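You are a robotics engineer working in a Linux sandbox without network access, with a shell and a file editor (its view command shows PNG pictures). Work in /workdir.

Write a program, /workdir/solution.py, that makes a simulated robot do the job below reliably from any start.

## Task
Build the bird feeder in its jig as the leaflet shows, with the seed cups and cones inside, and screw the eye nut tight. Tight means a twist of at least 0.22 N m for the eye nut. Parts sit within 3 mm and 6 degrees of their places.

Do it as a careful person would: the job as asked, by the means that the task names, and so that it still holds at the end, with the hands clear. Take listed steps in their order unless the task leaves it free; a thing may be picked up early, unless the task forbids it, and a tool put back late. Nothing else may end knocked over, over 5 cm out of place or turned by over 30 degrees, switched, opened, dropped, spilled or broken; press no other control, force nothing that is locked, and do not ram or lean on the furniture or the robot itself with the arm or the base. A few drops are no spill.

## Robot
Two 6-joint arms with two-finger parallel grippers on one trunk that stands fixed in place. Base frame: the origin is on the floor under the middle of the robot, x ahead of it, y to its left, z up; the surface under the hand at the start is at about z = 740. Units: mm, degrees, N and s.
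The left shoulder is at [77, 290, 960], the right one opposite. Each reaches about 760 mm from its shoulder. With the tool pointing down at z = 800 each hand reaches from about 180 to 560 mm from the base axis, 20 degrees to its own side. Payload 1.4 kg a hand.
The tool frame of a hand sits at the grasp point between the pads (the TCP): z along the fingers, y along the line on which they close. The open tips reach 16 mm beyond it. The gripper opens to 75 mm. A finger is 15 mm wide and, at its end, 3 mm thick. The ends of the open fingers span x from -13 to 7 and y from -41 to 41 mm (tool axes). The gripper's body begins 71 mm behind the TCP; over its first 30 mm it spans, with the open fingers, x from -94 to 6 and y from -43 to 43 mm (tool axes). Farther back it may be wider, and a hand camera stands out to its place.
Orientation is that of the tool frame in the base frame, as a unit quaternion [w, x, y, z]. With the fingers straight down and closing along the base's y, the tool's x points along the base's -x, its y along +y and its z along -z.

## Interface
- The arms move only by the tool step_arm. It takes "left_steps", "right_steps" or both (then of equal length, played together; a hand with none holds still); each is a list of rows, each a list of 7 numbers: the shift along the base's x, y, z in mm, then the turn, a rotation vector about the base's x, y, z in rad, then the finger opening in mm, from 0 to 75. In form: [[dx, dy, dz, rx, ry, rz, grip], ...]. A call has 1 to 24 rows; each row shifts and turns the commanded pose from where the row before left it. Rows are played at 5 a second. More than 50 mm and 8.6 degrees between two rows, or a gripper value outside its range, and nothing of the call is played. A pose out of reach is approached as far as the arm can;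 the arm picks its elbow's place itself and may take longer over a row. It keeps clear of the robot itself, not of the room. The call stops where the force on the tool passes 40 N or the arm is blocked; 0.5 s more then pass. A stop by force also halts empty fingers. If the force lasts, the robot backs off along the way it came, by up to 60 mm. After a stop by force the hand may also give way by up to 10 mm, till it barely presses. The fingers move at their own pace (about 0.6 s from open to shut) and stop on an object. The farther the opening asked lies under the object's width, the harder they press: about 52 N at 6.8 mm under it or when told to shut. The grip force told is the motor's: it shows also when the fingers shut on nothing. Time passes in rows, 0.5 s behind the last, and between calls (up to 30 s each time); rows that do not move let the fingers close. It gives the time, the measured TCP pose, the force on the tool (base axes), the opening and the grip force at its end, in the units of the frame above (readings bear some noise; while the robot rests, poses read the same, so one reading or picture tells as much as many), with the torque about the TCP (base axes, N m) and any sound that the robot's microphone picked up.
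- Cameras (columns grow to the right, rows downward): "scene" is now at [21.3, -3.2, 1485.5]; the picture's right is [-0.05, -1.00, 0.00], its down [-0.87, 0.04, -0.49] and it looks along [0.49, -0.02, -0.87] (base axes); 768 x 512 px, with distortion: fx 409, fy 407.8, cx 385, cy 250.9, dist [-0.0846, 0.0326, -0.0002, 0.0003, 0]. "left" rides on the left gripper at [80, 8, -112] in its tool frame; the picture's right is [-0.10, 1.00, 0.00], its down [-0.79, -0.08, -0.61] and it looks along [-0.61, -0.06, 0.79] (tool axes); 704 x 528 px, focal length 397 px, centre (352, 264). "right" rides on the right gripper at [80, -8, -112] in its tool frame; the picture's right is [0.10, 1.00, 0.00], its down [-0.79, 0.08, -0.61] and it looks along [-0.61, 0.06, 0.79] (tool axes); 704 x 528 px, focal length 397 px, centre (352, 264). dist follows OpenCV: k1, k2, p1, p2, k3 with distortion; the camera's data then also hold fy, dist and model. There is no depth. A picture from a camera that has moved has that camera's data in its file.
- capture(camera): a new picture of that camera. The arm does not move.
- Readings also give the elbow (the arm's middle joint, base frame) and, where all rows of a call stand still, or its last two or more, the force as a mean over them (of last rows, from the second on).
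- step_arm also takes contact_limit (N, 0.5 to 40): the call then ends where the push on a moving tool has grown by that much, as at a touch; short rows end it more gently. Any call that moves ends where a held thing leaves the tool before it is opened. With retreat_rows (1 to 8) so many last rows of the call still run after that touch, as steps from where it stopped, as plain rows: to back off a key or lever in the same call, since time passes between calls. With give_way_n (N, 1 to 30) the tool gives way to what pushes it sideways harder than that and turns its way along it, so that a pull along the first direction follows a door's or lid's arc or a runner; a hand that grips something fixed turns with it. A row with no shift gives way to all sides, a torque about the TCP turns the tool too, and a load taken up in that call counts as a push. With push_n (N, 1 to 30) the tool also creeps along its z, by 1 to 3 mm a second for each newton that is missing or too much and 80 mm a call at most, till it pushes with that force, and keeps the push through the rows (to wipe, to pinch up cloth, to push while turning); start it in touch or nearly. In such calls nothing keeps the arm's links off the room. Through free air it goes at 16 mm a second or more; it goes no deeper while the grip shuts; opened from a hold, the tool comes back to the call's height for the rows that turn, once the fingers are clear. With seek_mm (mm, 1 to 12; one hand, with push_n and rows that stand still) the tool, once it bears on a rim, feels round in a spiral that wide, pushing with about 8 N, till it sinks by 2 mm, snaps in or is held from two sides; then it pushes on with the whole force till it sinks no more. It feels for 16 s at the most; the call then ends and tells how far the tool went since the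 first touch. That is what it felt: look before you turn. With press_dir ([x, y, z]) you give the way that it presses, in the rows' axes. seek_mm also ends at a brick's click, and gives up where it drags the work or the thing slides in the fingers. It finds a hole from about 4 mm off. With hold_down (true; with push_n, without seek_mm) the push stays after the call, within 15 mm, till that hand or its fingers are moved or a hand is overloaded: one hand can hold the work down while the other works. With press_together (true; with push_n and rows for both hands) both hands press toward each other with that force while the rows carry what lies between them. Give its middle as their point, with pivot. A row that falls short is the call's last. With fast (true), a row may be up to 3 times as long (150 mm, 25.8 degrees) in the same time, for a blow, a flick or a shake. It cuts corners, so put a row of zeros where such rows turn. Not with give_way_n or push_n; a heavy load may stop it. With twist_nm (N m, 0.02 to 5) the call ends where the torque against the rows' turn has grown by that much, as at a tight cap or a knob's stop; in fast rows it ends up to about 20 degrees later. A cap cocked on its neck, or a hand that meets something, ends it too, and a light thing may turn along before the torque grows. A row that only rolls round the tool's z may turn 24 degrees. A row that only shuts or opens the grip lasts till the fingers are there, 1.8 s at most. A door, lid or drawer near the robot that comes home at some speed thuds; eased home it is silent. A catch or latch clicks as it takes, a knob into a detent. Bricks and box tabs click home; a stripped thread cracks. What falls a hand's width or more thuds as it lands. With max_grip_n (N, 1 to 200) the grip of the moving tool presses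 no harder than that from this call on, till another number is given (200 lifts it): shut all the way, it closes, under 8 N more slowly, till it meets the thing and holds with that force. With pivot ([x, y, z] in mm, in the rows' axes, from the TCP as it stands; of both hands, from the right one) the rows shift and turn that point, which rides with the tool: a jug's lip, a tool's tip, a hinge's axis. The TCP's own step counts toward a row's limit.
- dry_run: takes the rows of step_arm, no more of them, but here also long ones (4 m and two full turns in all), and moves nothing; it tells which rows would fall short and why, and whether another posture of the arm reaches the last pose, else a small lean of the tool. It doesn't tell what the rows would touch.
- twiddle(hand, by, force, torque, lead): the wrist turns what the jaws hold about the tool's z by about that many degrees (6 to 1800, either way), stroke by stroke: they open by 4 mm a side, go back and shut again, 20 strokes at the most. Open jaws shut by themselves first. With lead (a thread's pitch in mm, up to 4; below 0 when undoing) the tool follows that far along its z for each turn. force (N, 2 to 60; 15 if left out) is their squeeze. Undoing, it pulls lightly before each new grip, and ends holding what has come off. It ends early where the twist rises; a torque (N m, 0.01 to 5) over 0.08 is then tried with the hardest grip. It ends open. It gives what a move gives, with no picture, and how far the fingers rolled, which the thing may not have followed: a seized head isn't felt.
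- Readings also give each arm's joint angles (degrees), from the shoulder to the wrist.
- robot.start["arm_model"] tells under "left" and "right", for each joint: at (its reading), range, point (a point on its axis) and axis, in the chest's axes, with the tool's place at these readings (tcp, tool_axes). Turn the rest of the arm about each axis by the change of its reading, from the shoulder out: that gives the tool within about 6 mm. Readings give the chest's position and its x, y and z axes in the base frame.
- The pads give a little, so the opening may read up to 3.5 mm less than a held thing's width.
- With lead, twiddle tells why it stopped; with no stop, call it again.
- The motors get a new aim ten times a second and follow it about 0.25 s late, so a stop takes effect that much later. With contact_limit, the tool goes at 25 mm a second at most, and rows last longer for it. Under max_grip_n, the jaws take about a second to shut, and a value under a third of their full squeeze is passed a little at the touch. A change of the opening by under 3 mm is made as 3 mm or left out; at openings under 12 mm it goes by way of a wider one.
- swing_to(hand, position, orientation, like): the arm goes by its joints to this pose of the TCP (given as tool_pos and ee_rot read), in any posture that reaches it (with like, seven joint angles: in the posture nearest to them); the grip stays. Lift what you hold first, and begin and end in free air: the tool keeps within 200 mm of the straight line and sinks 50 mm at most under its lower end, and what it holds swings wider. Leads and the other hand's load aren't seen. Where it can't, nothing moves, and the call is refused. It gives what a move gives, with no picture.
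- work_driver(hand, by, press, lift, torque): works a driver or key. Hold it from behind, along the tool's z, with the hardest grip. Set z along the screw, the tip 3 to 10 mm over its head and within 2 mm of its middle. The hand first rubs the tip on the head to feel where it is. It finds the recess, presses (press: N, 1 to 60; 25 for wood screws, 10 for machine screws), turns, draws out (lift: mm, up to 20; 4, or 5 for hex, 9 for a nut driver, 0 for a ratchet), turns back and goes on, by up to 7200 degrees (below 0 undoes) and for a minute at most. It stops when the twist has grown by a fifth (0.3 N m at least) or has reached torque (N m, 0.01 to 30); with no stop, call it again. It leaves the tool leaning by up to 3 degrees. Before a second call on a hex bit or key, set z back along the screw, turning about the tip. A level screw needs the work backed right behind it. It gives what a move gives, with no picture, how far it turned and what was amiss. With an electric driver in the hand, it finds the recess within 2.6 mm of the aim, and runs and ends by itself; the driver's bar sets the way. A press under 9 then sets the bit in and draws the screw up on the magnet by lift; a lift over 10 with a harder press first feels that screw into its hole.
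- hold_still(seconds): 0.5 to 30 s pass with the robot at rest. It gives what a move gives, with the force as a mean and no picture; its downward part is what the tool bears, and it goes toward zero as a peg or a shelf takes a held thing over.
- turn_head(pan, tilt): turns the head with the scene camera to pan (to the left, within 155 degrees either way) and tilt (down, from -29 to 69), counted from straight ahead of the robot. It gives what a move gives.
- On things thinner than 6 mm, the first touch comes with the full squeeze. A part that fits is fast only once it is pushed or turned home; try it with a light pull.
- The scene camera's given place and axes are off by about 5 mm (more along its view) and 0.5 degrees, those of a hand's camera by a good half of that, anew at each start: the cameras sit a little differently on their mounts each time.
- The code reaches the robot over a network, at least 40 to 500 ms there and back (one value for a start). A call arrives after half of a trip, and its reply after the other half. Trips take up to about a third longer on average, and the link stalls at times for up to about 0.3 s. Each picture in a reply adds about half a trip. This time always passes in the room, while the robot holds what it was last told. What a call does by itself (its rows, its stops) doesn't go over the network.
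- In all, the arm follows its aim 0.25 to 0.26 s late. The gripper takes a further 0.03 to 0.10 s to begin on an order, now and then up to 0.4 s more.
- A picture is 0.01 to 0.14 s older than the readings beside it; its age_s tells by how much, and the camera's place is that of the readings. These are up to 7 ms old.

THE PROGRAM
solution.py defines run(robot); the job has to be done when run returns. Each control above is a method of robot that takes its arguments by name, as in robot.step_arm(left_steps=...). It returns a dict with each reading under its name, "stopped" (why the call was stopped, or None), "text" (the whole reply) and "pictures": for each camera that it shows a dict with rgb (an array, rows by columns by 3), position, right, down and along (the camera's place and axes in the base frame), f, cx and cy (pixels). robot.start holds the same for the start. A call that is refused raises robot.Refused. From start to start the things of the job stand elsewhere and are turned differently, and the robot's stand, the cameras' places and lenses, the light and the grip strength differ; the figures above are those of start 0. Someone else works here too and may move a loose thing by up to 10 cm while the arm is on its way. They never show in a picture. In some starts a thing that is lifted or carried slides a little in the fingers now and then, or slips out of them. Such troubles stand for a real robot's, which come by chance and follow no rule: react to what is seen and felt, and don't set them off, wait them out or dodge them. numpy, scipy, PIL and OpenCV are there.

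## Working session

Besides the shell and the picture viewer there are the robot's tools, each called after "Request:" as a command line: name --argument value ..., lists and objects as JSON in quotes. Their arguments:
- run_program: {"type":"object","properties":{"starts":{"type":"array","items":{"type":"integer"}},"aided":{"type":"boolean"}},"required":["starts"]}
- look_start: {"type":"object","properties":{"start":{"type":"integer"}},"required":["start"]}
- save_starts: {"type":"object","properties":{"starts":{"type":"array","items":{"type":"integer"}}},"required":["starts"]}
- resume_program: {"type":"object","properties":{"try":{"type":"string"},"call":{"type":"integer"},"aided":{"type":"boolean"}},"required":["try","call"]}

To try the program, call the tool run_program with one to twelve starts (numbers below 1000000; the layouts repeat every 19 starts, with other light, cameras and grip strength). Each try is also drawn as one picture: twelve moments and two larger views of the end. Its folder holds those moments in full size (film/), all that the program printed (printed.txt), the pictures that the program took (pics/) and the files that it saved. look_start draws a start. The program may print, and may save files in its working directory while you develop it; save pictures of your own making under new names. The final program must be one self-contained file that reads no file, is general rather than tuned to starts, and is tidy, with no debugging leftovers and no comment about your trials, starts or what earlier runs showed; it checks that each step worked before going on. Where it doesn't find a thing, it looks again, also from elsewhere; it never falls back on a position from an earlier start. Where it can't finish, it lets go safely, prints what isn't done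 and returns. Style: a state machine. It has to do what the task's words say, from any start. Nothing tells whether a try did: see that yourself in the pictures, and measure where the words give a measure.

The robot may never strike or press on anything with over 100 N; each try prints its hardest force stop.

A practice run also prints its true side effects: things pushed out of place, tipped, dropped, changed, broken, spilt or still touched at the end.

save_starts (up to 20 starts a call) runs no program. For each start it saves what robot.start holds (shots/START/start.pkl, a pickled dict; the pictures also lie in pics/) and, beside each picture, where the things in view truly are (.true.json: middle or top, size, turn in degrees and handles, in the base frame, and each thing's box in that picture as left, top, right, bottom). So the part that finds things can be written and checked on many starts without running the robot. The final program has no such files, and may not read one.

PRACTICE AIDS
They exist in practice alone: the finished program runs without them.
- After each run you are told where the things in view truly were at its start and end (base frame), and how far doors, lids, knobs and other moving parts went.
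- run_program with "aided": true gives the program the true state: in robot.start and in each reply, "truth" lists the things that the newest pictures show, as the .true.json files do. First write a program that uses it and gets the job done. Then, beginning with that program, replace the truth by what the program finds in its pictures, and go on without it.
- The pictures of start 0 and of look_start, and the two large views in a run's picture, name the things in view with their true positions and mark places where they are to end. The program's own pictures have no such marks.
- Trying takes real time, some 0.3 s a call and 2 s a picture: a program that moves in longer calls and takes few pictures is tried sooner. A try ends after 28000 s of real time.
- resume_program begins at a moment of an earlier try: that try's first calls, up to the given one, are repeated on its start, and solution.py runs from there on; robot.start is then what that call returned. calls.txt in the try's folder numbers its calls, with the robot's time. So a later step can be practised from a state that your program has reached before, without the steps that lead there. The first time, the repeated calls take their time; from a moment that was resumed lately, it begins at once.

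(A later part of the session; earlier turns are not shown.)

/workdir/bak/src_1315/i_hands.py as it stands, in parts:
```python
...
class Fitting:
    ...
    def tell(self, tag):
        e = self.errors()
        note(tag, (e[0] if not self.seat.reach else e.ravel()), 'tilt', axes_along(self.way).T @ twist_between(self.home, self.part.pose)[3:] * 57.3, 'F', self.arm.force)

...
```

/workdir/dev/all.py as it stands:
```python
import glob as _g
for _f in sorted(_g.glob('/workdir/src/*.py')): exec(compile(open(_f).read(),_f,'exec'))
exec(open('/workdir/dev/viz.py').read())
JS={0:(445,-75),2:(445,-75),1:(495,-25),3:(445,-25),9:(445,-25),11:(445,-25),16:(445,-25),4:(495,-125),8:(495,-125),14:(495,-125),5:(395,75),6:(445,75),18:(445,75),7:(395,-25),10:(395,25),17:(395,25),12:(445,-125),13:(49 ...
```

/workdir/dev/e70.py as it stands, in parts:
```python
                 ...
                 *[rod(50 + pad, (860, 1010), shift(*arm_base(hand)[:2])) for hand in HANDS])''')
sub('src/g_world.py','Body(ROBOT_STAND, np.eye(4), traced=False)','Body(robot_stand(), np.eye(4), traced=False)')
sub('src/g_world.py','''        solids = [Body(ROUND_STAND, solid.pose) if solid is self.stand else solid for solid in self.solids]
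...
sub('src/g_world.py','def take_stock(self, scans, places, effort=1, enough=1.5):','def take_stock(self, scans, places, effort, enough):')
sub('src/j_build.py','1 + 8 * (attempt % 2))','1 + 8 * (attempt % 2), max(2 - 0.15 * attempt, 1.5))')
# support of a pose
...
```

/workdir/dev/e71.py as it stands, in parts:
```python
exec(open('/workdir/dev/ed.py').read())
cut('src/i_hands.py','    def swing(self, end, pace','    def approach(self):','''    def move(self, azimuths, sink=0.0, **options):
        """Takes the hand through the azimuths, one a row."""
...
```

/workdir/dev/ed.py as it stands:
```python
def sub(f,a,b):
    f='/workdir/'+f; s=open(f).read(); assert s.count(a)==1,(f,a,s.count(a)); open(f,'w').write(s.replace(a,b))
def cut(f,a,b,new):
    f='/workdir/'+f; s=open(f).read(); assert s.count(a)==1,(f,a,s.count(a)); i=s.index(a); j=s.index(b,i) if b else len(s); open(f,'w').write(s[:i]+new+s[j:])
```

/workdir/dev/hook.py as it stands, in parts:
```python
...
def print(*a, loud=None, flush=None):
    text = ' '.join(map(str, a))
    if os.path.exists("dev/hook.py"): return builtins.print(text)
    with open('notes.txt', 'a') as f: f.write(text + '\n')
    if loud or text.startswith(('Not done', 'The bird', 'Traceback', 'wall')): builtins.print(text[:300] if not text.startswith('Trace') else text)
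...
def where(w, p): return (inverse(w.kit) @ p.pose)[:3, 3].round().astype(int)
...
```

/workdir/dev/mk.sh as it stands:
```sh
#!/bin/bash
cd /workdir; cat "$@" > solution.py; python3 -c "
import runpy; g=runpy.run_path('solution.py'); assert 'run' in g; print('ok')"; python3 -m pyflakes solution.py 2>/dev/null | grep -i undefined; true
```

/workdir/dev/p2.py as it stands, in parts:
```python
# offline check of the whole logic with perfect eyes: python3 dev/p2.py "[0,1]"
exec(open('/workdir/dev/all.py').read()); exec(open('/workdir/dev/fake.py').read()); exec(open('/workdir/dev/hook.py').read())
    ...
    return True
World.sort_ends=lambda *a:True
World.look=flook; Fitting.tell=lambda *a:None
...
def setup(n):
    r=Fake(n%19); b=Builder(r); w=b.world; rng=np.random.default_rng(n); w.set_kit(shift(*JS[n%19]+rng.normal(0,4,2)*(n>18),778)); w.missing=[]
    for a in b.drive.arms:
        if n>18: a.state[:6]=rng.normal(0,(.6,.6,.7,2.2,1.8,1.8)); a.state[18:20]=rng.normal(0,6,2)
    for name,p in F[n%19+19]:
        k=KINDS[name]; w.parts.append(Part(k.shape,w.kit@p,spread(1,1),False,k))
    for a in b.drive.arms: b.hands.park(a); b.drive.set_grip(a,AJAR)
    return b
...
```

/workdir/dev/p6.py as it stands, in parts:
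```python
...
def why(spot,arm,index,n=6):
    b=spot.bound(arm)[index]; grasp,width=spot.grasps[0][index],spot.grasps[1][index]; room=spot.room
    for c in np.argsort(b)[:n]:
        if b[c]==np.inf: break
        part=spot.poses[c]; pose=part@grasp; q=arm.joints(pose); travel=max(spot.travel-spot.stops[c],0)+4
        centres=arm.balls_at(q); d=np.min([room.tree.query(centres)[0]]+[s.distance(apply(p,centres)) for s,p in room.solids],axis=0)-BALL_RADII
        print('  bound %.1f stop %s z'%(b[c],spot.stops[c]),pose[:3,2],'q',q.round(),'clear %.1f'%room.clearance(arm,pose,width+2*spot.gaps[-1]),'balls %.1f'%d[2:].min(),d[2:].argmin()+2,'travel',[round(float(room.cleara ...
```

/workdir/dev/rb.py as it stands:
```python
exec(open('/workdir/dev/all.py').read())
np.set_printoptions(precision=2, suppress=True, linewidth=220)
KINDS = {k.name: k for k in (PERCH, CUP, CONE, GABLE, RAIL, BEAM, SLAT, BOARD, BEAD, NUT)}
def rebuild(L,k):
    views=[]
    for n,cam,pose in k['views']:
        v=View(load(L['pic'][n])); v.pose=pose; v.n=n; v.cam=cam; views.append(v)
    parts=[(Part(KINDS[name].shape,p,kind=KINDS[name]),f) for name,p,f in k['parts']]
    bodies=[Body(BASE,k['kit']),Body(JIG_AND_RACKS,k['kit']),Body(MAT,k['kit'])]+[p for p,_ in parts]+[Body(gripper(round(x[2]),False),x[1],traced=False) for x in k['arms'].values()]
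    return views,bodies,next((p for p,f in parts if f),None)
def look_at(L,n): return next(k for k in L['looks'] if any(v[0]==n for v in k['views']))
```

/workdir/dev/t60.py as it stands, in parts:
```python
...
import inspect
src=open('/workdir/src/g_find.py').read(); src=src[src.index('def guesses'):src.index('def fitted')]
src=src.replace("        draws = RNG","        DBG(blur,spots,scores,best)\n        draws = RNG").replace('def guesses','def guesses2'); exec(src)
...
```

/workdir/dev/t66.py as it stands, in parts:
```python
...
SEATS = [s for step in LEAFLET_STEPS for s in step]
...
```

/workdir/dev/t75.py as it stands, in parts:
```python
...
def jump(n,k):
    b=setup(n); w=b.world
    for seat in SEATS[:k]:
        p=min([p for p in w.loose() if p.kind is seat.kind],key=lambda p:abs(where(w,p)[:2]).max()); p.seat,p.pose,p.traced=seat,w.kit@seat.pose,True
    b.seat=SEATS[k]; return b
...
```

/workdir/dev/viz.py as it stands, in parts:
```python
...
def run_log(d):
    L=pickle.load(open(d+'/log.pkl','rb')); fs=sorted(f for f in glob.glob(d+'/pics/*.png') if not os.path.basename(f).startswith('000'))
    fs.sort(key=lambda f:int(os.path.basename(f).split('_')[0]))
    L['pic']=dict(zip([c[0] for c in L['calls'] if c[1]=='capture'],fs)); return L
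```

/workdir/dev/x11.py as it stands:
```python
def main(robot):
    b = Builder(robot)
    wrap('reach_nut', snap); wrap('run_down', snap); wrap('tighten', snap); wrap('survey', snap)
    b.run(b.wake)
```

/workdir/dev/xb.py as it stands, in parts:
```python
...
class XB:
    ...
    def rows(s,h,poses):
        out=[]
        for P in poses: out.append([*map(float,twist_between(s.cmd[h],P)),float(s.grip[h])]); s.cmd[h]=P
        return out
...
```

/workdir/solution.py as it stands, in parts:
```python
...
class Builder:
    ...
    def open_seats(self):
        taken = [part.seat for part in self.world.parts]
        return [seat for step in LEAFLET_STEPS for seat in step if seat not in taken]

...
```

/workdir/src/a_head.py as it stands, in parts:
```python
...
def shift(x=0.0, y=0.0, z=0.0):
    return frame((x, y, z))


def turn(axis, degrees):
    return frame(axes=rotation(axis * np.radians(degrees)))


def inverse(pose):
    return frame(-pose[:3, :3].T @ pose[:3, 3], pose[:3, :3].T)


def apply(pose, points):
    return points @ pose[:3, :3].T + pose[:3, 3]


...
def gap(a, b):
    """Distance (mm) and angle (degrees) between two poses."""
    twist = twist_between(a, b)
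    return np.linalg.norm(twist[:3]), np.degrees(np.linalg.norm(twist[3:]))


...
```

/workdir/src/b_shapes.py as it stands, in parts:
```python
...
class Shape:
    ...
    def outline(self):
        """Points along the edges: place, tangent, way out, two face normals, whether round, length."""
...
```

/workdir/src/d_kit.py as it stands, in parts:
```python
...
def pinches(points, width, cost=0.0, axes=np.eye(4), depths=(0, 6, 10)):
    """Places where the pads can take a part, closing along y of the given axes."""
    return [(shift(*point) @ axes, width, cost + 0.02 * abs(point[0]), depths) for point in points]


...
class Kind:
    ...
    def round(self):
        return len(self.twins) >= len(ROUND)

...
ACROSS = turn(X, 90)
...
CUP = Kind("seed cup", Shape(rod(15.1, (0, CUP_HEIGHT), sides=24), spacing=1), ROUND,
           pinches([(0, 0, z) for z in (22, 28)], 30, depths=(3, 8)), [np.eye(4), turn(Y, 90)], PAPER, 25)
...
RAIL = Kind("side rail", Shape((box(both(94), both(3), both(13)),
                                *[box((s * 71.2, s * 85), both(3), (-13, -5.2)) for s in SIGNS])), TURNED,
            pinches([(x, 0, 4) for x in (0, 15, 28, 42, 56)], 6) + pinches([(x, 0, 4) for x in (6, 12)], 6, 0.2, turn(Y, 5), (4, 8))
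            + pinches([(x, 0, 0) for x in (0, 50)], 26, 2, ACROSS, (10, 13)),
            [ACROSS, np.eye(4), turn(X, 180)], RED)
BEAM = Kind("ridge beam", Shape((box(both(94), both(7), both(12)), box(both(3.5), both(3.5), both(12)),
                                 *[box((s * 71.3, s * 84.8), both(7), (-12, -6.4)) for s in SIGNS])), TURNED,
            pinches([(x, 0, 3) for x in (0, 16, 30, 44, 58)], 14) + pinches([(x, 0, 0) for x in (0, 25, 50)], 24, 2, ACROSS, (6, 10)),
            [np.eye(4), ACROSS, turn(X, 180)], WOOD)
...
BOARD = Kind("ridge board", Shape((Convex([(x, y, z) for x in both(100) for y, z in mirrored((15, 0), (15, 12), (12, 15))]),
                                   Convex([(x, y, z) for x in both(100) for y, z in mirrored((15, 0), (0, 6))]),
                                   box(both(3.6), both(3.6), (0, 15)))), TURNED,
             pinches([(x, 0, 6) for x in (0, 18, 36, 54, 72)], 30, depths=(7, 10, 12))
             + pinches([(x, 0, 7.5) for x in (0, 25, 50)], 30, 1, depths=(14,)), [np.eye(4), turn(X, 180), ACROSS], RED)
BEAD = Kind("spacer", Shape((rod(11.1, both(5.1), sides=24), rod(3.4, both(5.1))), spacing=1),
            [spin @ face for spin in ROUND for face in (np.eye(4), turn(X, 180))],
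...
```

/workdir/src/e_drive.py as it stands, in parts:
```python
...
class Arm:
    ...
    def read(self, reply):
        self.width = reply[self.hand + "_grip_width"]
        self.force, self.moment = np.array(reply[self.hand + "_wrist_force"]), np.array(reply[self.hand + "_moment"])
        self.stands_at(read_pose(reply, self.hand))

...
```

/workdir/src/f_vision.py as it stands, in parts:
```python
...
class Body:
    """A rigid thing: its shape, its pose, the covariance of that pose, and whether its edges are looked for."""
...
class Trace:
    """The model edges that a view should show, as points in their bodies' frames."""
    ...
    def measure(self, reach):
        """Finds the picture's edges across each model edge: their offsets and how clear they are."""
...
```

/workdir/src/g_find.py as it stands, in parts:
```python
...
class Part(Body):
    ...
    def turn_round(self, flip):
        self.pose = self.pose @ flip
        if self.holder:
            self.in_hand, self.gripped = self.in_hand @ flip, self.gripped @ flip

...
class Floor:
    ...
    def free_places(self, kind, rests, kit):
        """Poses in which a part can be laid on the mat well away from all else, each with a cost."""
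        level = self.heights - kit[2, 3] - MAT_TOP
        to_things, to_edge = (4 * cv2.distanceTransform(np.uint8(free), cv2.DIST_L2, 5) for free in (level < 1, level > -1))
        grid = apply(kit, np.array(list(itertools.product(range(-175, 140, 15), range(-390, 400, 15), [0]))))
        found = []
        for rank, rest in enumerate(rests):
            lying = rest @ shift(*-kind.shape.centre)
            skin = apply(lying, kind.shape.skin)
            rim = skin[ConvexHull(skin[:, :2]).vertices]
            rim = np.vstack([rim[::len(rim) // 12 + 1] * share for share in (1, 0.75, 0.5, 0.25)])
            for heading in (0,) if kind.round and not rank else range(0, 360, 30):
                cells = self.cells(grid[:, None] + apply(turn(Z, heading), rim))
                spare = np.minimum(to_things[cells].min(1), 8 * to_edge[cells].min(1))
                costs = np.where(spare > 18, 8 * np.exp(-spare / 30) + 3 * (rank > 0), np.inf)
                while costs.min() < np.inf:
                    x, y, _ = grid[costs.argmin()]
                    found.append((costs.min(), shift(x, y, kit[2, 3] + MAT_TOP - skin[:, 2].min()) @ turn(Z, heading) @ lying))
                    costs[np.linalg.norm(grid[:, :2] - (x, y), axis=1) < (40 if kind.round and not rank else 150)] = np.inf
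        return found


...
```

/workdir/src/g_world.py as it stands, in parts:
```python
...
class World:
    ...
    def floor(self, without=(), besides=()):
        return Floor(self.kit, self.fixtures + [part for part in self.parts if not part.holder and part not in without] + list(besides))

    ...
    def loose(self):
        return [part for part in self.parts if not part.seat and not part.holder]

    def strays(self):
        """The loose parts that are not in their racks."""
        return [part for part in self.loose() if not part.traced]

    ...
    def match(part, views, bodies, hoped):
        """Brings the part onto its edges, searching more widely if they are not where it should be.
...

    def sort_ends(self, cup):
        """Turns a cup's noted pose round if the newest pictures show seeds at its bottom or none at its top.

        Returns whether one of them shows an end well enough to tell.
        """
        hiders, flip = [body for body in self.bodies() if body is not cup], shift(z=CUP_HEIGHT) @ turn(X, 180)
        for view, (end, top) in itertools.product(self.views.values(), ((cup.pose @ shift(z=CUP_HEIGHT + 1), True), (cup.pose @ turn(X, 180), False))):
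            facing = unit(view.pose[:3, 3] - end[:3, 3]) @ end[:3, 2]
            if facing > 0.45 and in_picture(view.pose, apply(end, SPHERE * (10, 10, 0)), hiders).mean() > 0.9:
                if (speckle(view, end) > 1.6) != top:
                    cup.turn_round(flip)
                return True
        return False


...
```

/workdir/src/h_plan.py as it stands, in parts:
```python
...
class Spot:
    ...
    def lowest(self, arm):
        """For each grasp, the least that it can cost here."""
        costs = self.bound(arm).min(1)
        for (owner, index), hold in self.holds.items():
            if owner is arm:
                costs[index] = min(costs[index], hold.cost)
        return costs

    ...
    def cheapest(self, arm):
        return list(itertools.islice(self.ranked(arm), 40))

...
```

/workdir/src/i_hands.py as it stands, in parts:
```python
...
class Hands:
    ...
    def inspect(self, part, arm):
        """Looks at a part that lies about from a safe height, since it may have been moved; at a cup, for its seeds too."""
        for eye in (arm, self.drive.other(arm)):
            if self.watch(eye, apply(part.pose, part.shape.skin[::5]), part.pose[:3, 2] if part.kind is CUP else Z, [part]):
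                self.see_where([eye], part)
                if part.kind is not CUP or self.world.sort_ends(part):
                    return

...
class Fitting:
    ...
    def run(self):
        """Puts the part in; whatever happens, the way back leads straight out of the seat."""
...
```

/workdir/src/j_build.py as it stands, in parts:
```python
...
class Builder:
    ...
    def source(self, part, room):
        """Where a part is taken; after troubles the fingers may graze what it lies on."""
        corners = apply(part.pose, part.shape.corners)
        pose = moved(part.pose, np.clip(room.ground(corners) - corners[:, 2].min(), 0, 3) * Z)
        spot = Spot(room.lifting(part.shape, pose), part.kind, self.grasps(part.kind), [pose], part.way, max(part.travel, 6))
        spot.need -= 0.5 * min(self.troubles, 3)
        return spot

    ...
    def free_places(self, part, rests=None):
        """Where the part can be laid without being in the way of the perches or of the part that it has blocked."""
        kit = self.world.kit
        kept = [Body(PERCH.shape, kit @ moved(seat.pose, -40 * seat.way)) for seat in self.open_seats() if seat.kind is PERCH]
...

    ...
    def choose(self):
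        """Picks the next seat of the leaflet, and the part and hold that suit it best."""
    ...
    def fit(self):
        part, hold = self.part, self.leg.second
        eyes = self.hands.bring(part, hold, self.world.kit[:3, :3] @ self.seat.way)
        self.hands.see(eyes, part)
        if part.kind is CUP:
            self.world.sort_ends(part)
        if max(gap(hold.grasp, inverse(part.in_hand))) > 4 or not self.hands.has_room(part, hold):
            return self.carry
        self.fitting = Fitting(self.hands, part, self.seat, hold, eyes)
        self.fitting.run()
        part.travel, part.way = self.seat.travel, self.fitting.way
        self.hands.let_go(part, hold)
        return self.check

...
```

View /workdir/pics/z.png

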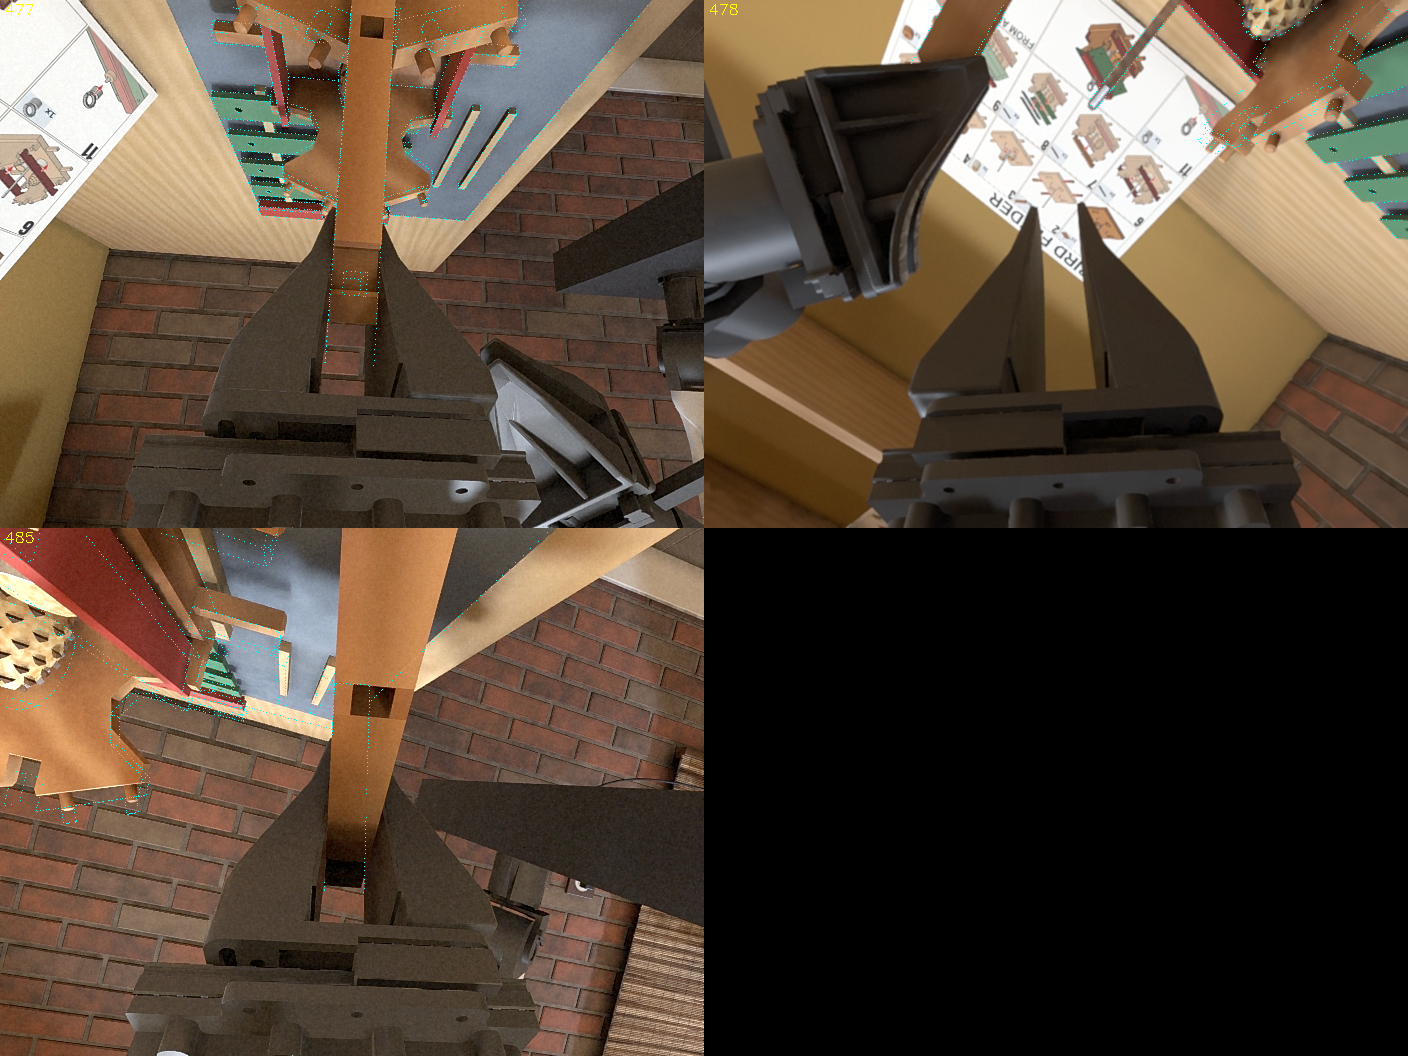

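```bash
cd /workdir; cat > /tmp/t4.py <<'EOF'
exec(open('/workdir/dev/rb.py').read())
import glob
def evidence(views,bodies,part):
    middle=shift(*part.shape.centre); flip=middle@turn(X,180)@inverse(middle)
    out=[]
    own=cKDTree(apply(flip,part.shape.outline[0])).query
    for pose in (part.pose,part.pose@flip):
        trial=Body(part.shape,pose); bs=[trial if b is part else b for b in bodies]; w=[]
        for v in views:
            t=Trace(v,bs,[trial],2)
            if len(t.owner): w+=list(t.measure(3).match(1.2)[1][own(t.place)[0]>1.5])
        out.append((np.sum(np.array(w)-0.4),len(w)))
    return out
for d in sys.argv[1:]:
    L=run_log(d); rows={}
    for k in L['looks']:
        f=[name for name,p,f in k['parts'] if f]
        if f and f[0] in ('ridge beam','side rail','ridge board'):
            rows.setdefault(f[0],[])
            if len(rows[f[0]])>(40 if '165' in d else 7): continue
            views,bodies,part=rebuild(L,k); (a,na),(b,nb)=evidence(views,bodies,part)
            rows[f[0]].append('%d:%.0f(%d)/%.0f(%d)'%(views[0].n,a,na,b,nb))
    for name,r in rows.items(): print(d[-3:],name,' '.join(r),flush=True)
EOF
python3 /tmp/t4.py runs/028_start165 runs/028_start148 runs/028_start150 > /tmp/o1 & python3 /tmp/t4.py runs/028_start151 runs/028_start152 runs/028_start154 runs/028_start157 runs/028_start159 > /tmp/o2; wait; cat /tmp/o1 /tmp/o2
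```

```text
165 side rail 368:15(29)/12(50) 370:13(28)/1(43) 376:9(22)/-8(31) 379:8(23)/-8(31) 381:9(23)/-8(32) 387:10(28)/4(45) 390:20(49)/-23(64) 394:15(33)/1(41) 396:14(31)/-7(47) 400:7(18)/-11(33) 403:23(80)/-34(108) 406:16(46)/-23(71) 410:12(28)/-21(66) 412:12(28)/-21(66) 416:13(26)/-9(66) 425:11(23)/4(47) 430:22(47)/10(73) 432:22(51)/-3(65) 436:15(34)/-11(48) 440:36(105)/-39(126) 443:37(99)/-39(116) 447:22(56)/-28(103) 449:21(55)/-27(104) 453:17(58)/-14(104) 460:25(59)/-8(71)
165 ridge beam 464:24(50)/-33(112) 467:11(36)/-6(74) 469:7(26)/2(62) 473:12(24)/5(53) 477:-21(94)/-37(140) 481:-26(89)/-35(140) 485:3(13)/0(43) 490:3(31)/8(52) 496:8(27)/3(74) 499:10(25)/6(39) 510:9(35)/1(90) 513:6(26)/4(60) 522:9(23)/-1(51) 524:8(21)/-1(41) 530:10(44)/-12(92) 535:-3(38)/-18(64) 537:2(36)/-21(67) 542:3(17)/1(18) 557:-13(49)/26(99) 560:1(14)/7(54) 562:12(37)/11(63) 566:10(28)/12(55) 569:-3(86)/32(136) 572:-5(96)/34(143) 576:-10(94)/26(146) 581:3(77)/25(137) 585:0(57)/22(116) 590:-1(51)/20(104) 595:8(52)/23(112) 602:0(38)/25(105) 609:2(46)/23(105) 614:2(44)/25(104) 621:6(42)/20(96) 628:3(41)/22(81) 633:2(36)/22(75) 640:-1(37)/22(73) 647:3(38)/13(63) 652:2(37)/12(64) 659:2(38)/17(65) 668:9(17)/5(14) 670:9(17)/6(14)
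148 side rail 380:19(39)/4(55) 382:18(38)/-0(54) 387:3(30)/-0(41) 391:23(74)/-25(86) 396:32(91)/-31(120) 399:21(57)/-23(70) 403:13(39)/-20(68) 405:14(39)/-20(68)
148 ridge beam 469:21(45)/-27(104) 472:10(20)/-2(87) 474:21(39)/-2(82) 479:9(18)/-17(65) 482:34(83)/-41(146) 485:33(81)/-40(146) 490:33(80)/-40(146) 496:31(71)/-41(141)
148 ridge board 688:301(578)/205(715) 691:127(295)/-96(338) 693:107(259)/-81(300) 700:84(182)/-67(253) 703:381(809)/-36(947) 706:369(789)/-161(931) 710:357(765)/-182(900) 718:383(816)/-240(996)
150 side rail 445:25(47)/20(72) 447:23(48)/3(64) 451:9(34)/-2(48) 455:33(93)/-37(120) 458:30(69)/-23(80) 462:28(61)/-22(77) 464:28(62)/-22(77) 468:27(56)/-13(65)
150 ridge beam 513:27(50)/6(108) 516:20(38)/-5(83) 518:20(37)/3(69) 522:18(39)/-5(78) 524:34(78)/-24(115) 527:33(77)/-29(119) 531:35(87)/-33(130) 535:37(97)/-33(156)
150 ridge board 691:284(826)/64(806) 694:232(452)/92(538) 696:220(445)/0(524) 700:195(414)/-55(473) 703:404(1007)/27(1136) 706:474(1033)/116(1181) 710:474(1026)/93(1170) 717:546(1091)/151(1132)
151 side rail 411:21(39)/14(56) 413:16(33)/8(49) 417:10(26)/2(39) 421:17(72)/-28(84) 424:18(59)/-30(81) 428:20(50)/-24(73) 430:20(50)/-22(71) 434:19(42)/-13(53)
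151 ridge beam 489:25(50)/-13(106) 492:8(18)/-14(62) 494:9(17)/-21(58) 498:8(16)/-17(55) 500:17(50)/-27(85) 503:22(49)/-23(88) 508:22(48)/-26(88) 514:21(50)/-27(88)
151 ridge board 719:393(842)/-237(826) 722:251(489)/131(595) 724:224(425)/56(490) 728:189(370)/-2(396) 732:443(969)/-31(1034) 735:444(983)/-153(1055) 739:429(980)/-230(1156) 747:510(1114)/-55(1282)
152 side rail 391:23(46)/16(68) 393:20(46)/-3(63) 397:14(34)/-14(48) 402:36(88)/-36(116) 405:29(71)/-27(83) 409:22(54)/-19(81) 416:20(48)/3(76) 421:20(45)/9(70)
152 ridge beam 468:27(50)/5(108) 471:12(23)/-6(74) 473:14(28)/-3(67) 477:11(24)/-4(64) 479:32(72)/-11(101) 482:31(77)/-26(131) 487:37(84)/-25(134) 493:33(85)/-23(137)
152 ridge board 655:346(777)/140(823) 658:232(538)/28(522) 660:145(362)/-82(419) 664:144(331)/-90(369) 667:430(908)/120(1020) 670:357(964)/9(1079) 674:426(961)/42(1069) 682:486(1035)/50(1064)
154 side rail 392:25(49)/8(72) 394:22(49)/-8(66) 398:14(34)/-14(46) 402:33(83)/-29(96) 405:22(68)/-25(94) 409:21(54)/-21(81) 411:20(54)/-21(81) 415:20(44)/-12(79)
154 ridge beam 461:12(24)/0(94) 464:19(38)/-8(92) 466:20(39)/-0(82) 470:7(28)/-10(78) 472:27(74)/-20(108) 475:39(92)/-20(122) 479:31(86)/-23(142) 484:29(83)/-28(145)
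154 ridge board 686:438(843)/209(832) 689:172(389)/-29(465) 691:159(380)/-58(450) 695:146(343)/-87(388) 699:399(926)/-5(1040) 702:408(918)/-103(1030) 706:414(915)/-141(1030) 713:459(1017)/-146(1170)
157 side rail 390:20(40)/1(54) 392:15(36)/-4(52) 396:10(28)/-13(39) 400:37(98)/-39(118) 403:20(65)/-21(81) 407:20(53)/-14(72) 409:21(49)/-16(73) 413:19(46)/-9(73)
157 ridge beam 460:25(50)/-11(105) 463:20(38)/-8(93) 465:20(38)/-0(79) 469:10(25)/-12(69) 471:42(93)/-26(117) 474:33(74)/-22(138) 479:38(82)/-26(141) 485:33(81)/-30(141)
157 ridge board 642:299(819)/22(809) 645:223(488)/130(594) 647:222(459)/80(539) 651:175(377)/27(402) 655:452(996)/38(1090) 658:460(988)/-36(1091) 662:448(989)/-73(1089) 670:518(1090)/-32(1303)
159 side rail 492:24(46)/21(72) 494:20(48)/-3(65) 498:15(34)/-11(48) 502:35(92)/-38(120) 505:31(74)/-22(76) 509:25(61)/-21(77) 516:23(51)/1(77) 522:24(48)/18(75)
159 ridge beam 564:26(50)/5(108) 567:10(23)/-0(50) 569:11(23)/-1(49) 574:2(4)/-10(31) 577:16(42)/-10(66) 580:16(38)/-12(71) 585:20(48)/-16(79) 591:15(51)/-14(81)
159 ridge board 744:344(846)/-53(842) 747:209(419)/119(500) 749:198(454)/13(539) 753:195(423)/-52(464) 755:444(901)/139(1014) 758:446(999)/69(1114) 762:480(1026)/79(1146) 770:551(1101)/137(1148)
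```

```bash
cd /workdir; cat > /tmp/e1.py <<'EOF'
exec(open('/workdir/dev/ed.py').read())
sub('src/g_world.py','''    def sort_ends(self, cup):''','''    def sort_sides(self, part):
        """Turns a bar's noted pose over if the newest pictures show its notches or its groove on the other side."""
        flip, evidence = shift(*part.shape.centre) @ turn(X, 180) @ shift(*-part.shape.centre), []
        shared = cKDTree(apply(flip, part.shape.outline[0]))
        for pose in (part.pose, part.pose @ flip):
            trial = Body(part.shape, pose)
            bodies = [trial if body is part else body for body in self.bodies()]
            traces = [Trace(view, bodies, [trial], 2) for view in self.views.values()]
            evidence.append(sum((trace.measure(3).match(1.2)[1] - 0.4) @ (shared.query(trace.place)[0] > 1.5)
                                for trace in traces if len(trace.owner)))
        if evidence[1] > max(evidence[0], 0) + 15:
            part.turn_round(flip)

    def sort_out(self, part):
        """Makes sure which way up a part is; returns whether the newest pictures could tell."""
        if part.kind in (RAIL, BEAM, BOARD):
            self.sort_sides(part)
        return part.kind is not CUP or self.sort_ends(part)

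    def sort_ends(self, cup):''')
sub('src/i_hands.py','''                if part.kind is not CUP or self.world.sort_ends(part):
''','''                if self.world.sort_out(part):
''')
sub('src/i_hands.py','''since it may have been moved; at a cup, for its seeds too."""''','''since it may have been moved, and sees which way up it is."""''')
sub('src/j_build.py','''        if part.kind is CUP:
            self.world.sort_ends(part)
''','''        self.world.sort_out(part)
''')
sub('src/d_kit.py','''cost + 0.02 * abs(point[0]), depths)''','''cost + 0.035 * abs(point[0]), depths)''')
sub('dev/p2.py','World.sort_ends=lambda *a:True','World.sort_out=lambda *a:True')
EOF
python3 /tmp/e1.py; cat dev/t75.py
cat > /tmp/t5.py <<'EOF'
exec(open('/workdir/dev/rb.py').read())
L=run_log('runs/028_start165')
class W(World):
    def __init__(s,views,bodies): s.views=dict(enumerate(views)); s._b=bodies
    def bodies(s): return s._b
for n in (464,477,490,557,569,572):
    views,bodies,part=rebuild(L,look_at(L,n)); p=part.pose; t=time.time(); W(views,bodies).sort_out(part); print(n,gap(p,part.pose),time.time()-t)
EOF
python3 /tmp/t5.py
```

```text
__name__='x'; exec(open('/workdir/dev/p6.py').read())
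def jump(n,k):
    b=setup(n); w=b.world
    for seat in SEATS[:k]:
        p=min([p for p in w.loose() if p.kind is seat.kind],key=lambda p:abs(where(w,p)[:2]).max()); p.seat,p.pose,p.traced=seat,w.kit@seat.pose,True
    b.seat=SEATS[k]; return b
if sys.argv[0].endswith('t75.py'):
  b=jump(34,17); w=b.world; part=[p for p in w.loose() if p.kind is BOARD][0]; print(w.kit[:3,3]); print(inverse(w.kit)@part.pose, apply(part.pose,np.array([[100,0,0],[-100,0,0.]])))
  room=w.room(None,[part,*w.strays()]); s=b.source(part,room); t=b.target(room,b.grasps(BOARD))
  for arm in b.drive.arms:
    lo=s.lowest(arm)+s.grasps[2]; print(arm.hand,np.sort(lo)[:8], np.sort(t.lowest(arm))[:5])
    for i in np.argsort(lo)[:4]:
        print(i, s.grasps[0][i][:3,3], s.grasps[0][i][:3,2]); why(s,arm,i,1)
    print(len(s.cheapest(arm)),len(t.cheapest(arm)),[(round(c,1),h.grasp[:3,3].round()) for c,h in s.cheapest(arm)[:5]])
464 (np.float64(0.0), np.float64(0.0)) 0.017613649368286133
477 (np.float64(0.0), np.float64(0.0)) 0.02047133445739746
490 (np.float64(0.0), np.float64(0.0)) 0.01700139045715332
557 (np.float64(0.0), np.float64(180.0)) 0.00865030288696289
569 (np.float64(0.0), np.float64(180.00000000000003)) 0.019134998321533203
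572 (np.float64(0.0), np.float64(179.99999999999997)) 0.019138336181640625
```

```bash
cd /workdir; cat > dev/t76.py <<'EOF'
import sys
exec(open('/workdir/dev/t75.py').read())
for n,k,rest in eval(sys.argv[1]):
    b=jump(n,k); w=b.world; kind=SEATS[k].kind; part=[p for p in w.loose() if p.kind is kind][0]
    for p in [p for p in w.loose() if p.kind is kind][1:]: p.seat,p.pose,p.traced=SEATS[k+1],w.kit@SEATS[k+1].pose,True
    places=w.floor([part]).free_places(kind,[turn(X,rest)],w.kit); part.pose=places[n%len(places)][1]; part.traced=False; part.travel=0
    print('=====',n,kind.name,rest,where(w,part),flush=True); t=time.time(); s=b.choose
    def stop(): return None
    old=b.check
    def check():
        old(); return None
    b.check=check; b.run(s); print('done' if part.seat else 'FAILED','%.0fs'%(time.time()-t),flush=True)
EOF
(timeout 280 python3 dev/t76.py "[(20,12,180),(22,10,180),(24,17,180),(26,12,90)]" > /tmp/o1 2>&1 & timeout 280 python3 dev/t76.py "[(32,12,180),(26,17,180),(23,10,90),(31,17,90)]" > /tmp/o2 2>&1; wait); cat /tmp/o1 /tmp/o2 | cut -c1-200
```

```text
(no output)
```

```bash
cd /workdir; (timeout 100 python3 -u dev/t76.py "[(20,12,180),(22,10,180),(24,17,180),(26,12,90)]" > /tmp/o1 2>&1 & timeout 100 python3 -u dev/t76.py "[(32,12,180),(26,17,180),(23,10,90),(31,17,90)]" > /tmp/o2 2>&1; wait); cat /tmp/o1 /tmp/o2 | cut -c1-200
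```

```text
===== 20 ridge beam 180 [-175  120  -18]
   == take ridge beam [-175  120  -18] for 12 call 4 cost 7.9 left g [16.5  0.  -7. ] z [ 0. -0. -1.] [ 0.3 -0.9 -0.2] stop 0.0 sl 31 HANDOVER 22s
   -- hand_over ridge beam [-176  119   16] for 12 call 11 cost 3.4 left g [16.8  0.4 -6.7] z [-0. -0. -1.] [ 0.3 -0.9 -0.3] stop 0.0 sl 35 HANDOVER 6s
   -- fit ridge beam [-162 -128  120] for 12 call 23 cost 1.9 right g [-32.3  -0.2   1.4] z [ 0.1  0.9 -0.5] [ 0.   0.8 -0.6] stop 0 sl 32  0s
Put in: ridge beam.
done 39s
===== 22 side rail 180 [-130  -75  -17]
===== 32 ridge beam 180 [-175  120  -18]
   == take ridge beam [-175  120  -18] for 12 call 4 cost 8.2 left g [16.5  0.  -7. ] z [-0.  0. -1.] [ 0.3 -0.9 -0.2] stop 0.0 sl 36 HANDOVER 24s
   -- hand_over ridge beam [-176  119   15] for 12 call 11 cost 3.7 left g [-16.8  -0.4  -6.7] z [-0. -0. -1.] [ 0.3 -0.9 -0.1] stop 0.0 sl 25 HANDOVER 5s
   -- fit ridge beam [-110 -177  121] for 12 call 23 cost 2.1 right g [32.5  0.2  1.2] z [ 0.   0.8 -0.7] [ 0.   0.8 -0.6] stop 0 sl 36  0s
Put in: ridge beam.
done 40s
===== 26 ridge board 180 [ 35 240 -15]
```

```bash
cd /workdir; cat > /tmp/t6.py <<'EOF'
import sys
exec(open('/workdir/dev/t75.py').read())
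n,k,rest=eval(sys.argv[1])
b=jump(n,k); w=b.world; kind=SEATS[k].kind; part=[p for p in w.loose() if p.kind is kind][0]
for p in [p for p in w.loose() if p.kind is kind][1:]: p.seat,p.pose,p.traced=SEATS[k+1],w.kit@SEATS[k+1].pose,True
places=w.floor([part]).free_places(kind,[turn(X,rest)],w.kit); part.pose=places[n%len(places)][1]; part.traced=False; part.travel=0
def timed(name):
    f=globals()[name]
    def g(*a,**k):
        t=time.time(); r=f(*a,**k)
        if time.time()-t>1.5: print('   ',name,'%.1fs'%(time.time()-t),r and round(r.cost,1),flush=True)
        return r
    globals()[name]=g
for nm in ('best_transfer','best_relay','best_handover'): timed(nm)
s=b.choose(); print(s.__name__); s=s(); print(s.__name__)
EOF
export OMP_NUM_THREADS=1 OPENBLAS_NUM_THREADS=1; (timeout 100 python3 -u /tmp/t6.py "22,10,180" > /tmp/o1 2>&1 & timeout 100 python3 -u /tmp/t6.py "26,17,180" > /tmp/o2 2>&1; wait); cat /tmp/o1; echo; cat /tmp/o2 | cut -c1-200
```

```text
make_way
    best_handover 23.9s 11.0
   == take side rail [-130  -75  -17] for 10 call 4 cost 11.0 right g [27.5  0.  -6. ] z [-0. -0. -1.] [-0.2  1.   0.1] stop 0.0 sl 17 HANDOVER 23s
take

make_way
    best_handover 14.4s 11.5
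   == take ridge board [ 35 240 -15] for 17 call 4 cost 11.5 left g [ 0.1  0.  -6. ] z [ 0. -0. -1.] [-0.1 -1.   0.1] stop 0.0 sl 11 HANDOVER 14s
take
```

```bash
cd /workdir; export OMP_NUM_THREADS=1 OPENBLAS_NUM_THREADS=1; (timeout 150 python3 -u dev/t76.py "[(22,10,180),(24,17,180),(26,12,90)]" > /tmp/o1 2>&1 & timeout 150 python3 -u dev/t76.py "[(26,17,180),(23,10,90),(31,17,90)]" > /tmp/o2 2>&1; wait); cat /tmp/o1 /tmp/o2 | cut -c1-200
```

```text
===== 22 side rail 180 [-130  -75  -17]
   == take side rail [-130  -75  -17] for 10 call 4 cost 11.0 right g [27.5  0.  -6. ] z [-0. -0. -1.] [-0.2  1.   0.1] stop 0.0 sl 17 HANDOVER 23s
   -- hand_over side rail [-131  -74   16] for 10 call 11 cost 5.5 right g [-26.8  -0.3  -5.4] z [-0. -0. -1.] [0.4 0.9 0.1] stop 0.0 sl 26 HANDOVER 11s
   -- fit side rail [-50  79 260] for 10 call 24 cost 3.1 left g [ 7.7 -0.2 11.5] z [ 0.2 -0.9 -0.4] [ 0.  -0.6 -0.8] stop 0 sl 35  0s
Put in: side rail.
done 38s
===== 24 ridge board 180 [-115 -165  -15]
Trouble: no way was found to take the ridge board.
Trouble: no way was found to take the ridge board.
Trouble: no ridge board is in sight.
Trouble: no ridge board is in sight.
Trouble: no ridge board is in sight.
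Trouble: no ridge board is in sight.
Trouble: no ridge board is in sight.
Trouble: no ridge board is in sight.
Trouble: no ridge board is in sight.
Not done: put in the ridge board; put in the spacer; put in the eye nut; tighten the eye nut.
FAILED 31s
===== 26 ridge beam 90 [-175 -165  -23]
Trouble: no way was found to take the ridge beam.
Trouble: no way was found to take the ridge beam.
Trouble: no ridge beam is in sight.
Trouble: no ridge beam is in sight.
Trouble: no ridge beam is in sight.
Trouble: no ridge beam is in sight.
Trouble: no ridge beam is in sight.
Trouble: no ridge beam is in sight.
Trouble: no ridge beam is in sight.
Not done: put in the ridge beam; put in the roof slat; put in the roof slat; put in the roof slat; put in the roof slat; put in the ridge board; put in the spacer; put in the eye nut; tighten the eye 
FAILED 8s
===== 26 ridge board 180 [ 35 240 -15]
   == take ridge board [ 35 240 -15] for 17 call 4 cost 11.5 left g [ 0.1  0.  -6. ] z [ 0. -0. -1.] [-0.1 -1.   0.1] stop 0.0 sl 11 HANDOVER 14s
   -- hand_over ridge board [ 35 240  17] for 17 call 11 cost 8.5 left g [-0.2 -0.  -6.5] z [-0. -0. -1.] [-0.1 -1.   0.1] stop 0.0 sl 12 HANDOVER 6s
   -- fit ridge board [   1 -113  259] for 17 call 23 cost 3.5 right g [18.7  0.2 19.1] z [ 0.5  0.8 -0.3] [-0.   0.5 -0.9] stop 0 sl 36  0s
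Put in: ridge board.
done 23s
===== 23 side rail 90 [-115  -90  -27]
Trouble: no way was found to take the side rail.
Trouble: no way was found to take the side rail.
Trouble: no side rail is in sight.
Trouble: no side rail is in sight.
Trouble: no side rail is in sight.
Trouble: no side rail is in sight.
Trouble: no side rail is in sight.
Trouble: no side rail is in sight.
Trouble: no side rail is in sight.
Not done: put in the side rail; put in the ridge beam; put in the roof slat; put in the roof slat; put in the roof slat; put in the roof slat; put in the ridge board; put in the spacer; put in the eye
FAILED 35s
===== 31 ridge board 90 [-94 116 -15]
Trouble: no way was found to take the ridge board.
Trouble: no way was found to take the ridge board.
Trouble: no ridge board is in sight.
Trouble: no ridge board is in sight.
Trouble: no ridge board is in sight.
Trouble: no ridge board is in sight.
Trouble: no ridge board is in sight.
Trouble: no ridge board is in sight.
Trouble: no ridge board is in sight.
Not done: put in the ridge board; put in the spacer; put in the eye nut; tighten the eye nut.
FAILED 25s
```

```bash
cd /workdir; cat > /tmp/e1.py <<'EOF'
exec(open('/workdir/dev/ed.py').read())
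sub('src/g_find.py','''for share in (1, 0.75, 0.5, 0.25)])''','''for share in np.linspace(0, 1, 7)])''')
sub('src/d_kit.py','''26, 2, ACROSS, (10, 13)),''','''26, 2, ACROSS, (10, 13.8)),''')
sub('src/d_kit.py','''             + pinches([(x, 0, 7.5) for x in (0, 25, 50)], 30, 1, depths=(14,)), [np.eye(4)''','''             + pinches([(x, 0, 7.5) for x in (0, 25, 50)], 30, 1, depths=(14,))
             + pinches([(x, 0, 7.5) for x in (12, 45)], 15, 3, ACROSS, (4,)), [np.eye(4)''')
EOF
python3 /tmp/e1.py
cat > /tmp/t6.py <<'EOF'
import sys
exec(open('/workdir/dev/t75.py').read())
for n,k,rest,j in eval(sys.argv[1]):
    b=jump(n,k); w=b.world; kind=SEATS[k].kind; part=[p for p in w.loose() if p.kind is kind][0]
    for p in [p for p in w.loose() if p.kind is kind][1:]: p.seat,p.pose,p.traced=SEATS[k+1],w.kit@SEATS[k+1].pose,True
    places=w.floor([part]).free_places(kind,[turn(X,rest)],w.kit); part.pose=places[j%len(places)][1]; part.traced=False; part.travel=0
    room=w.room(None,[part,*w.strays()]); s=b.source(part,room); t=time.time()
    print('==',n,kind.name,rest,where(w,part),part.pose[:3,3],part.pose[:3,0],[(a.hand,int(np.isfinite(s.lowest(a)).sum()),[round(float(c),1) for c,h in s.cheapest(a)[:3]]) for a in b.drive.arms],'%.0fs'%(time.time()-t),flush=True)
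    if not any(s.cheapest(a) for a in b.drive.arms):
        for a in b.drive.arms:
            s=b.source(part,room)
            for i in np.argsort(s.lowest(a))[:2]: why(s,a,i,1)
    else:
        try:
            st=b.choose()
            if st.__name__=='make_way': st=st()
        except Trouble as e: print(e)
EOF
export OMP_NUM_THREADS=1 OPENBLAS_NUM_THREADS=1; (timeout 100 python3 -u /tmp/t6.py "[(26,12,90,26),(26,12,90,3),(24,17,180,24)]" > /tmp/o1 2>&1 & timeout 100 python3 -u /tmp/t6.py "[(23,10,90,23),(31,17,90,31)]" > /tmp/o2 2>&1; wait); cat /tmp/o1; echo; cat /tmp/o2 | cut -c1-250
```

```text
== 26 ridge beam 90 [-175 -165  -23] [ 212.3  -202.08  755.  ] [0. 1. 0.] [('left', 1, []), ('right', 10, [])] 0s
  bound 5.4 stop 0 z [ 0. -0. -1.] q [ 73.  71.  37.  70.  89. -16.] clear -16.1 balls 27.7 12 travel [-16.1, -16.1, -16.1] False
  bound 2.2 stop 0 z [ 0. -0. -1.] q [ 52.  18. 137.  23.  91. -38.] clear -16.1 balls 27.7 12 travel [-16.1, -16.1, -16.1] False
  bound 2.2 stop 0 z [ 0. -0. -1.] q [ 48.  15. 142.  21.  91. -42.] clear -16.1 balls 27.7 12 travel [-16.1, -16.1, -16.1] False
== 26 ridge beam 90 [-115 -105  -23] [ 272.3  -142.08  755.  ] [-0.5   0.87  0.  ] [('left', 2, [11.8, 12.6]), ('right', 12, [9.3, 9.3, 10.0])] 0s
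   == take ridge beam [-115 -105  -23] for 12 call 4 cost 12.5 right g [ 0.5 10.  -0. ] z [ 0.  0. -1.] [-0.1  0.8 -0.7] stop 0.0 sl 27 HANDOVER 3s
== 24 ridge board 180 [-115 -315  -15] [ 285.4  -238.63  763.  ] [0.5  0.87 0.  ] [('left', 53, [6.9, 6.9, 7.3]), ('right', 191, [2.5, 2.5, 3.2])] 2s
   == take ridge board [-115 -315  -15] for 17 call 4 cost 11.3 right g [-0.1  0.  -6. ] z [ 0. -0. -1.] [-0.2  1.   0.1] stop 0.0 sl 15 HANDOVER 16s

== 23 side rail 90 [-115 -105  -27] [ 382.21 -229.13  751.  ] [ 0.5  -0.87  0.  ] [('left', 0, []), ('right', 8, [10.9, 10.9, 10.6])] 0s
   == take side rail [-115 -105  -27] for 10 call 4 cost 19.8 right g [-0.3 13.8 -0. ] z [-0. -0. -1.] [-0.  0. -1.] stop 0 sl 52  16s
== 31 ridge board 90 [-168  120  -15] [275.92  -3.94 763.  ] [-0. -1.  0.] [('left', 31, [6.7, 6.7, 8.2]), ('right', 31, [6.7, 6.7, 8.2])] 2s
   == take ridge board [-168  120  -15] for 17 call 4 cost 12.9 left g [43.3  4.   7.5] z [-0.  0. -1.] [ 0.4 -0.9 -0.3] stop 0.0 sl 29 HANDOVER 13s
```

```bash
cd /workdir; dev/mk.sh src/*.py dev/hook.py dev/x11.py; python3 -c "import ast;ast.parse(open('solution.py').read())"; cp -r src bak/src_029
cat > dev/p7.py <<'EOF'
import sys
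__name__='x'; exec(open('/workdir/dev/p2.py').read())
for n,dx,dy in eval(sys.argv[1]):
    t=time.time(); b=setup(n)
    for a in b.drive.arms: a.state[18]=dx; a.state[19]=dy
    print('=====',n,n%19,JS[n%19],dx,dy,flush=True); b.run(b.choose); print('open',len(b.open_seats()),'calls',b.robot.n,'sim %.0f'%b.robot.t,'cpu %.0f'%(time.time()-t),flush=True)
EOF
export OMP_NUM_THREADS=1 OPENBLAS_NUM_THREADS=1
nohup python3 -u dev/p7.py "[(39,-24,0),(51,-24,8),(53,-24,-8),(42,-24,10),(46,-24,-10),(43,22,0),(45,22,5),(48,22,-8),(55,22,10),(52,-22,15),(70,-22,-15),(58,-22,15)]" > /tmp/p7.txt 2>&1 &
```

```text
ok
```

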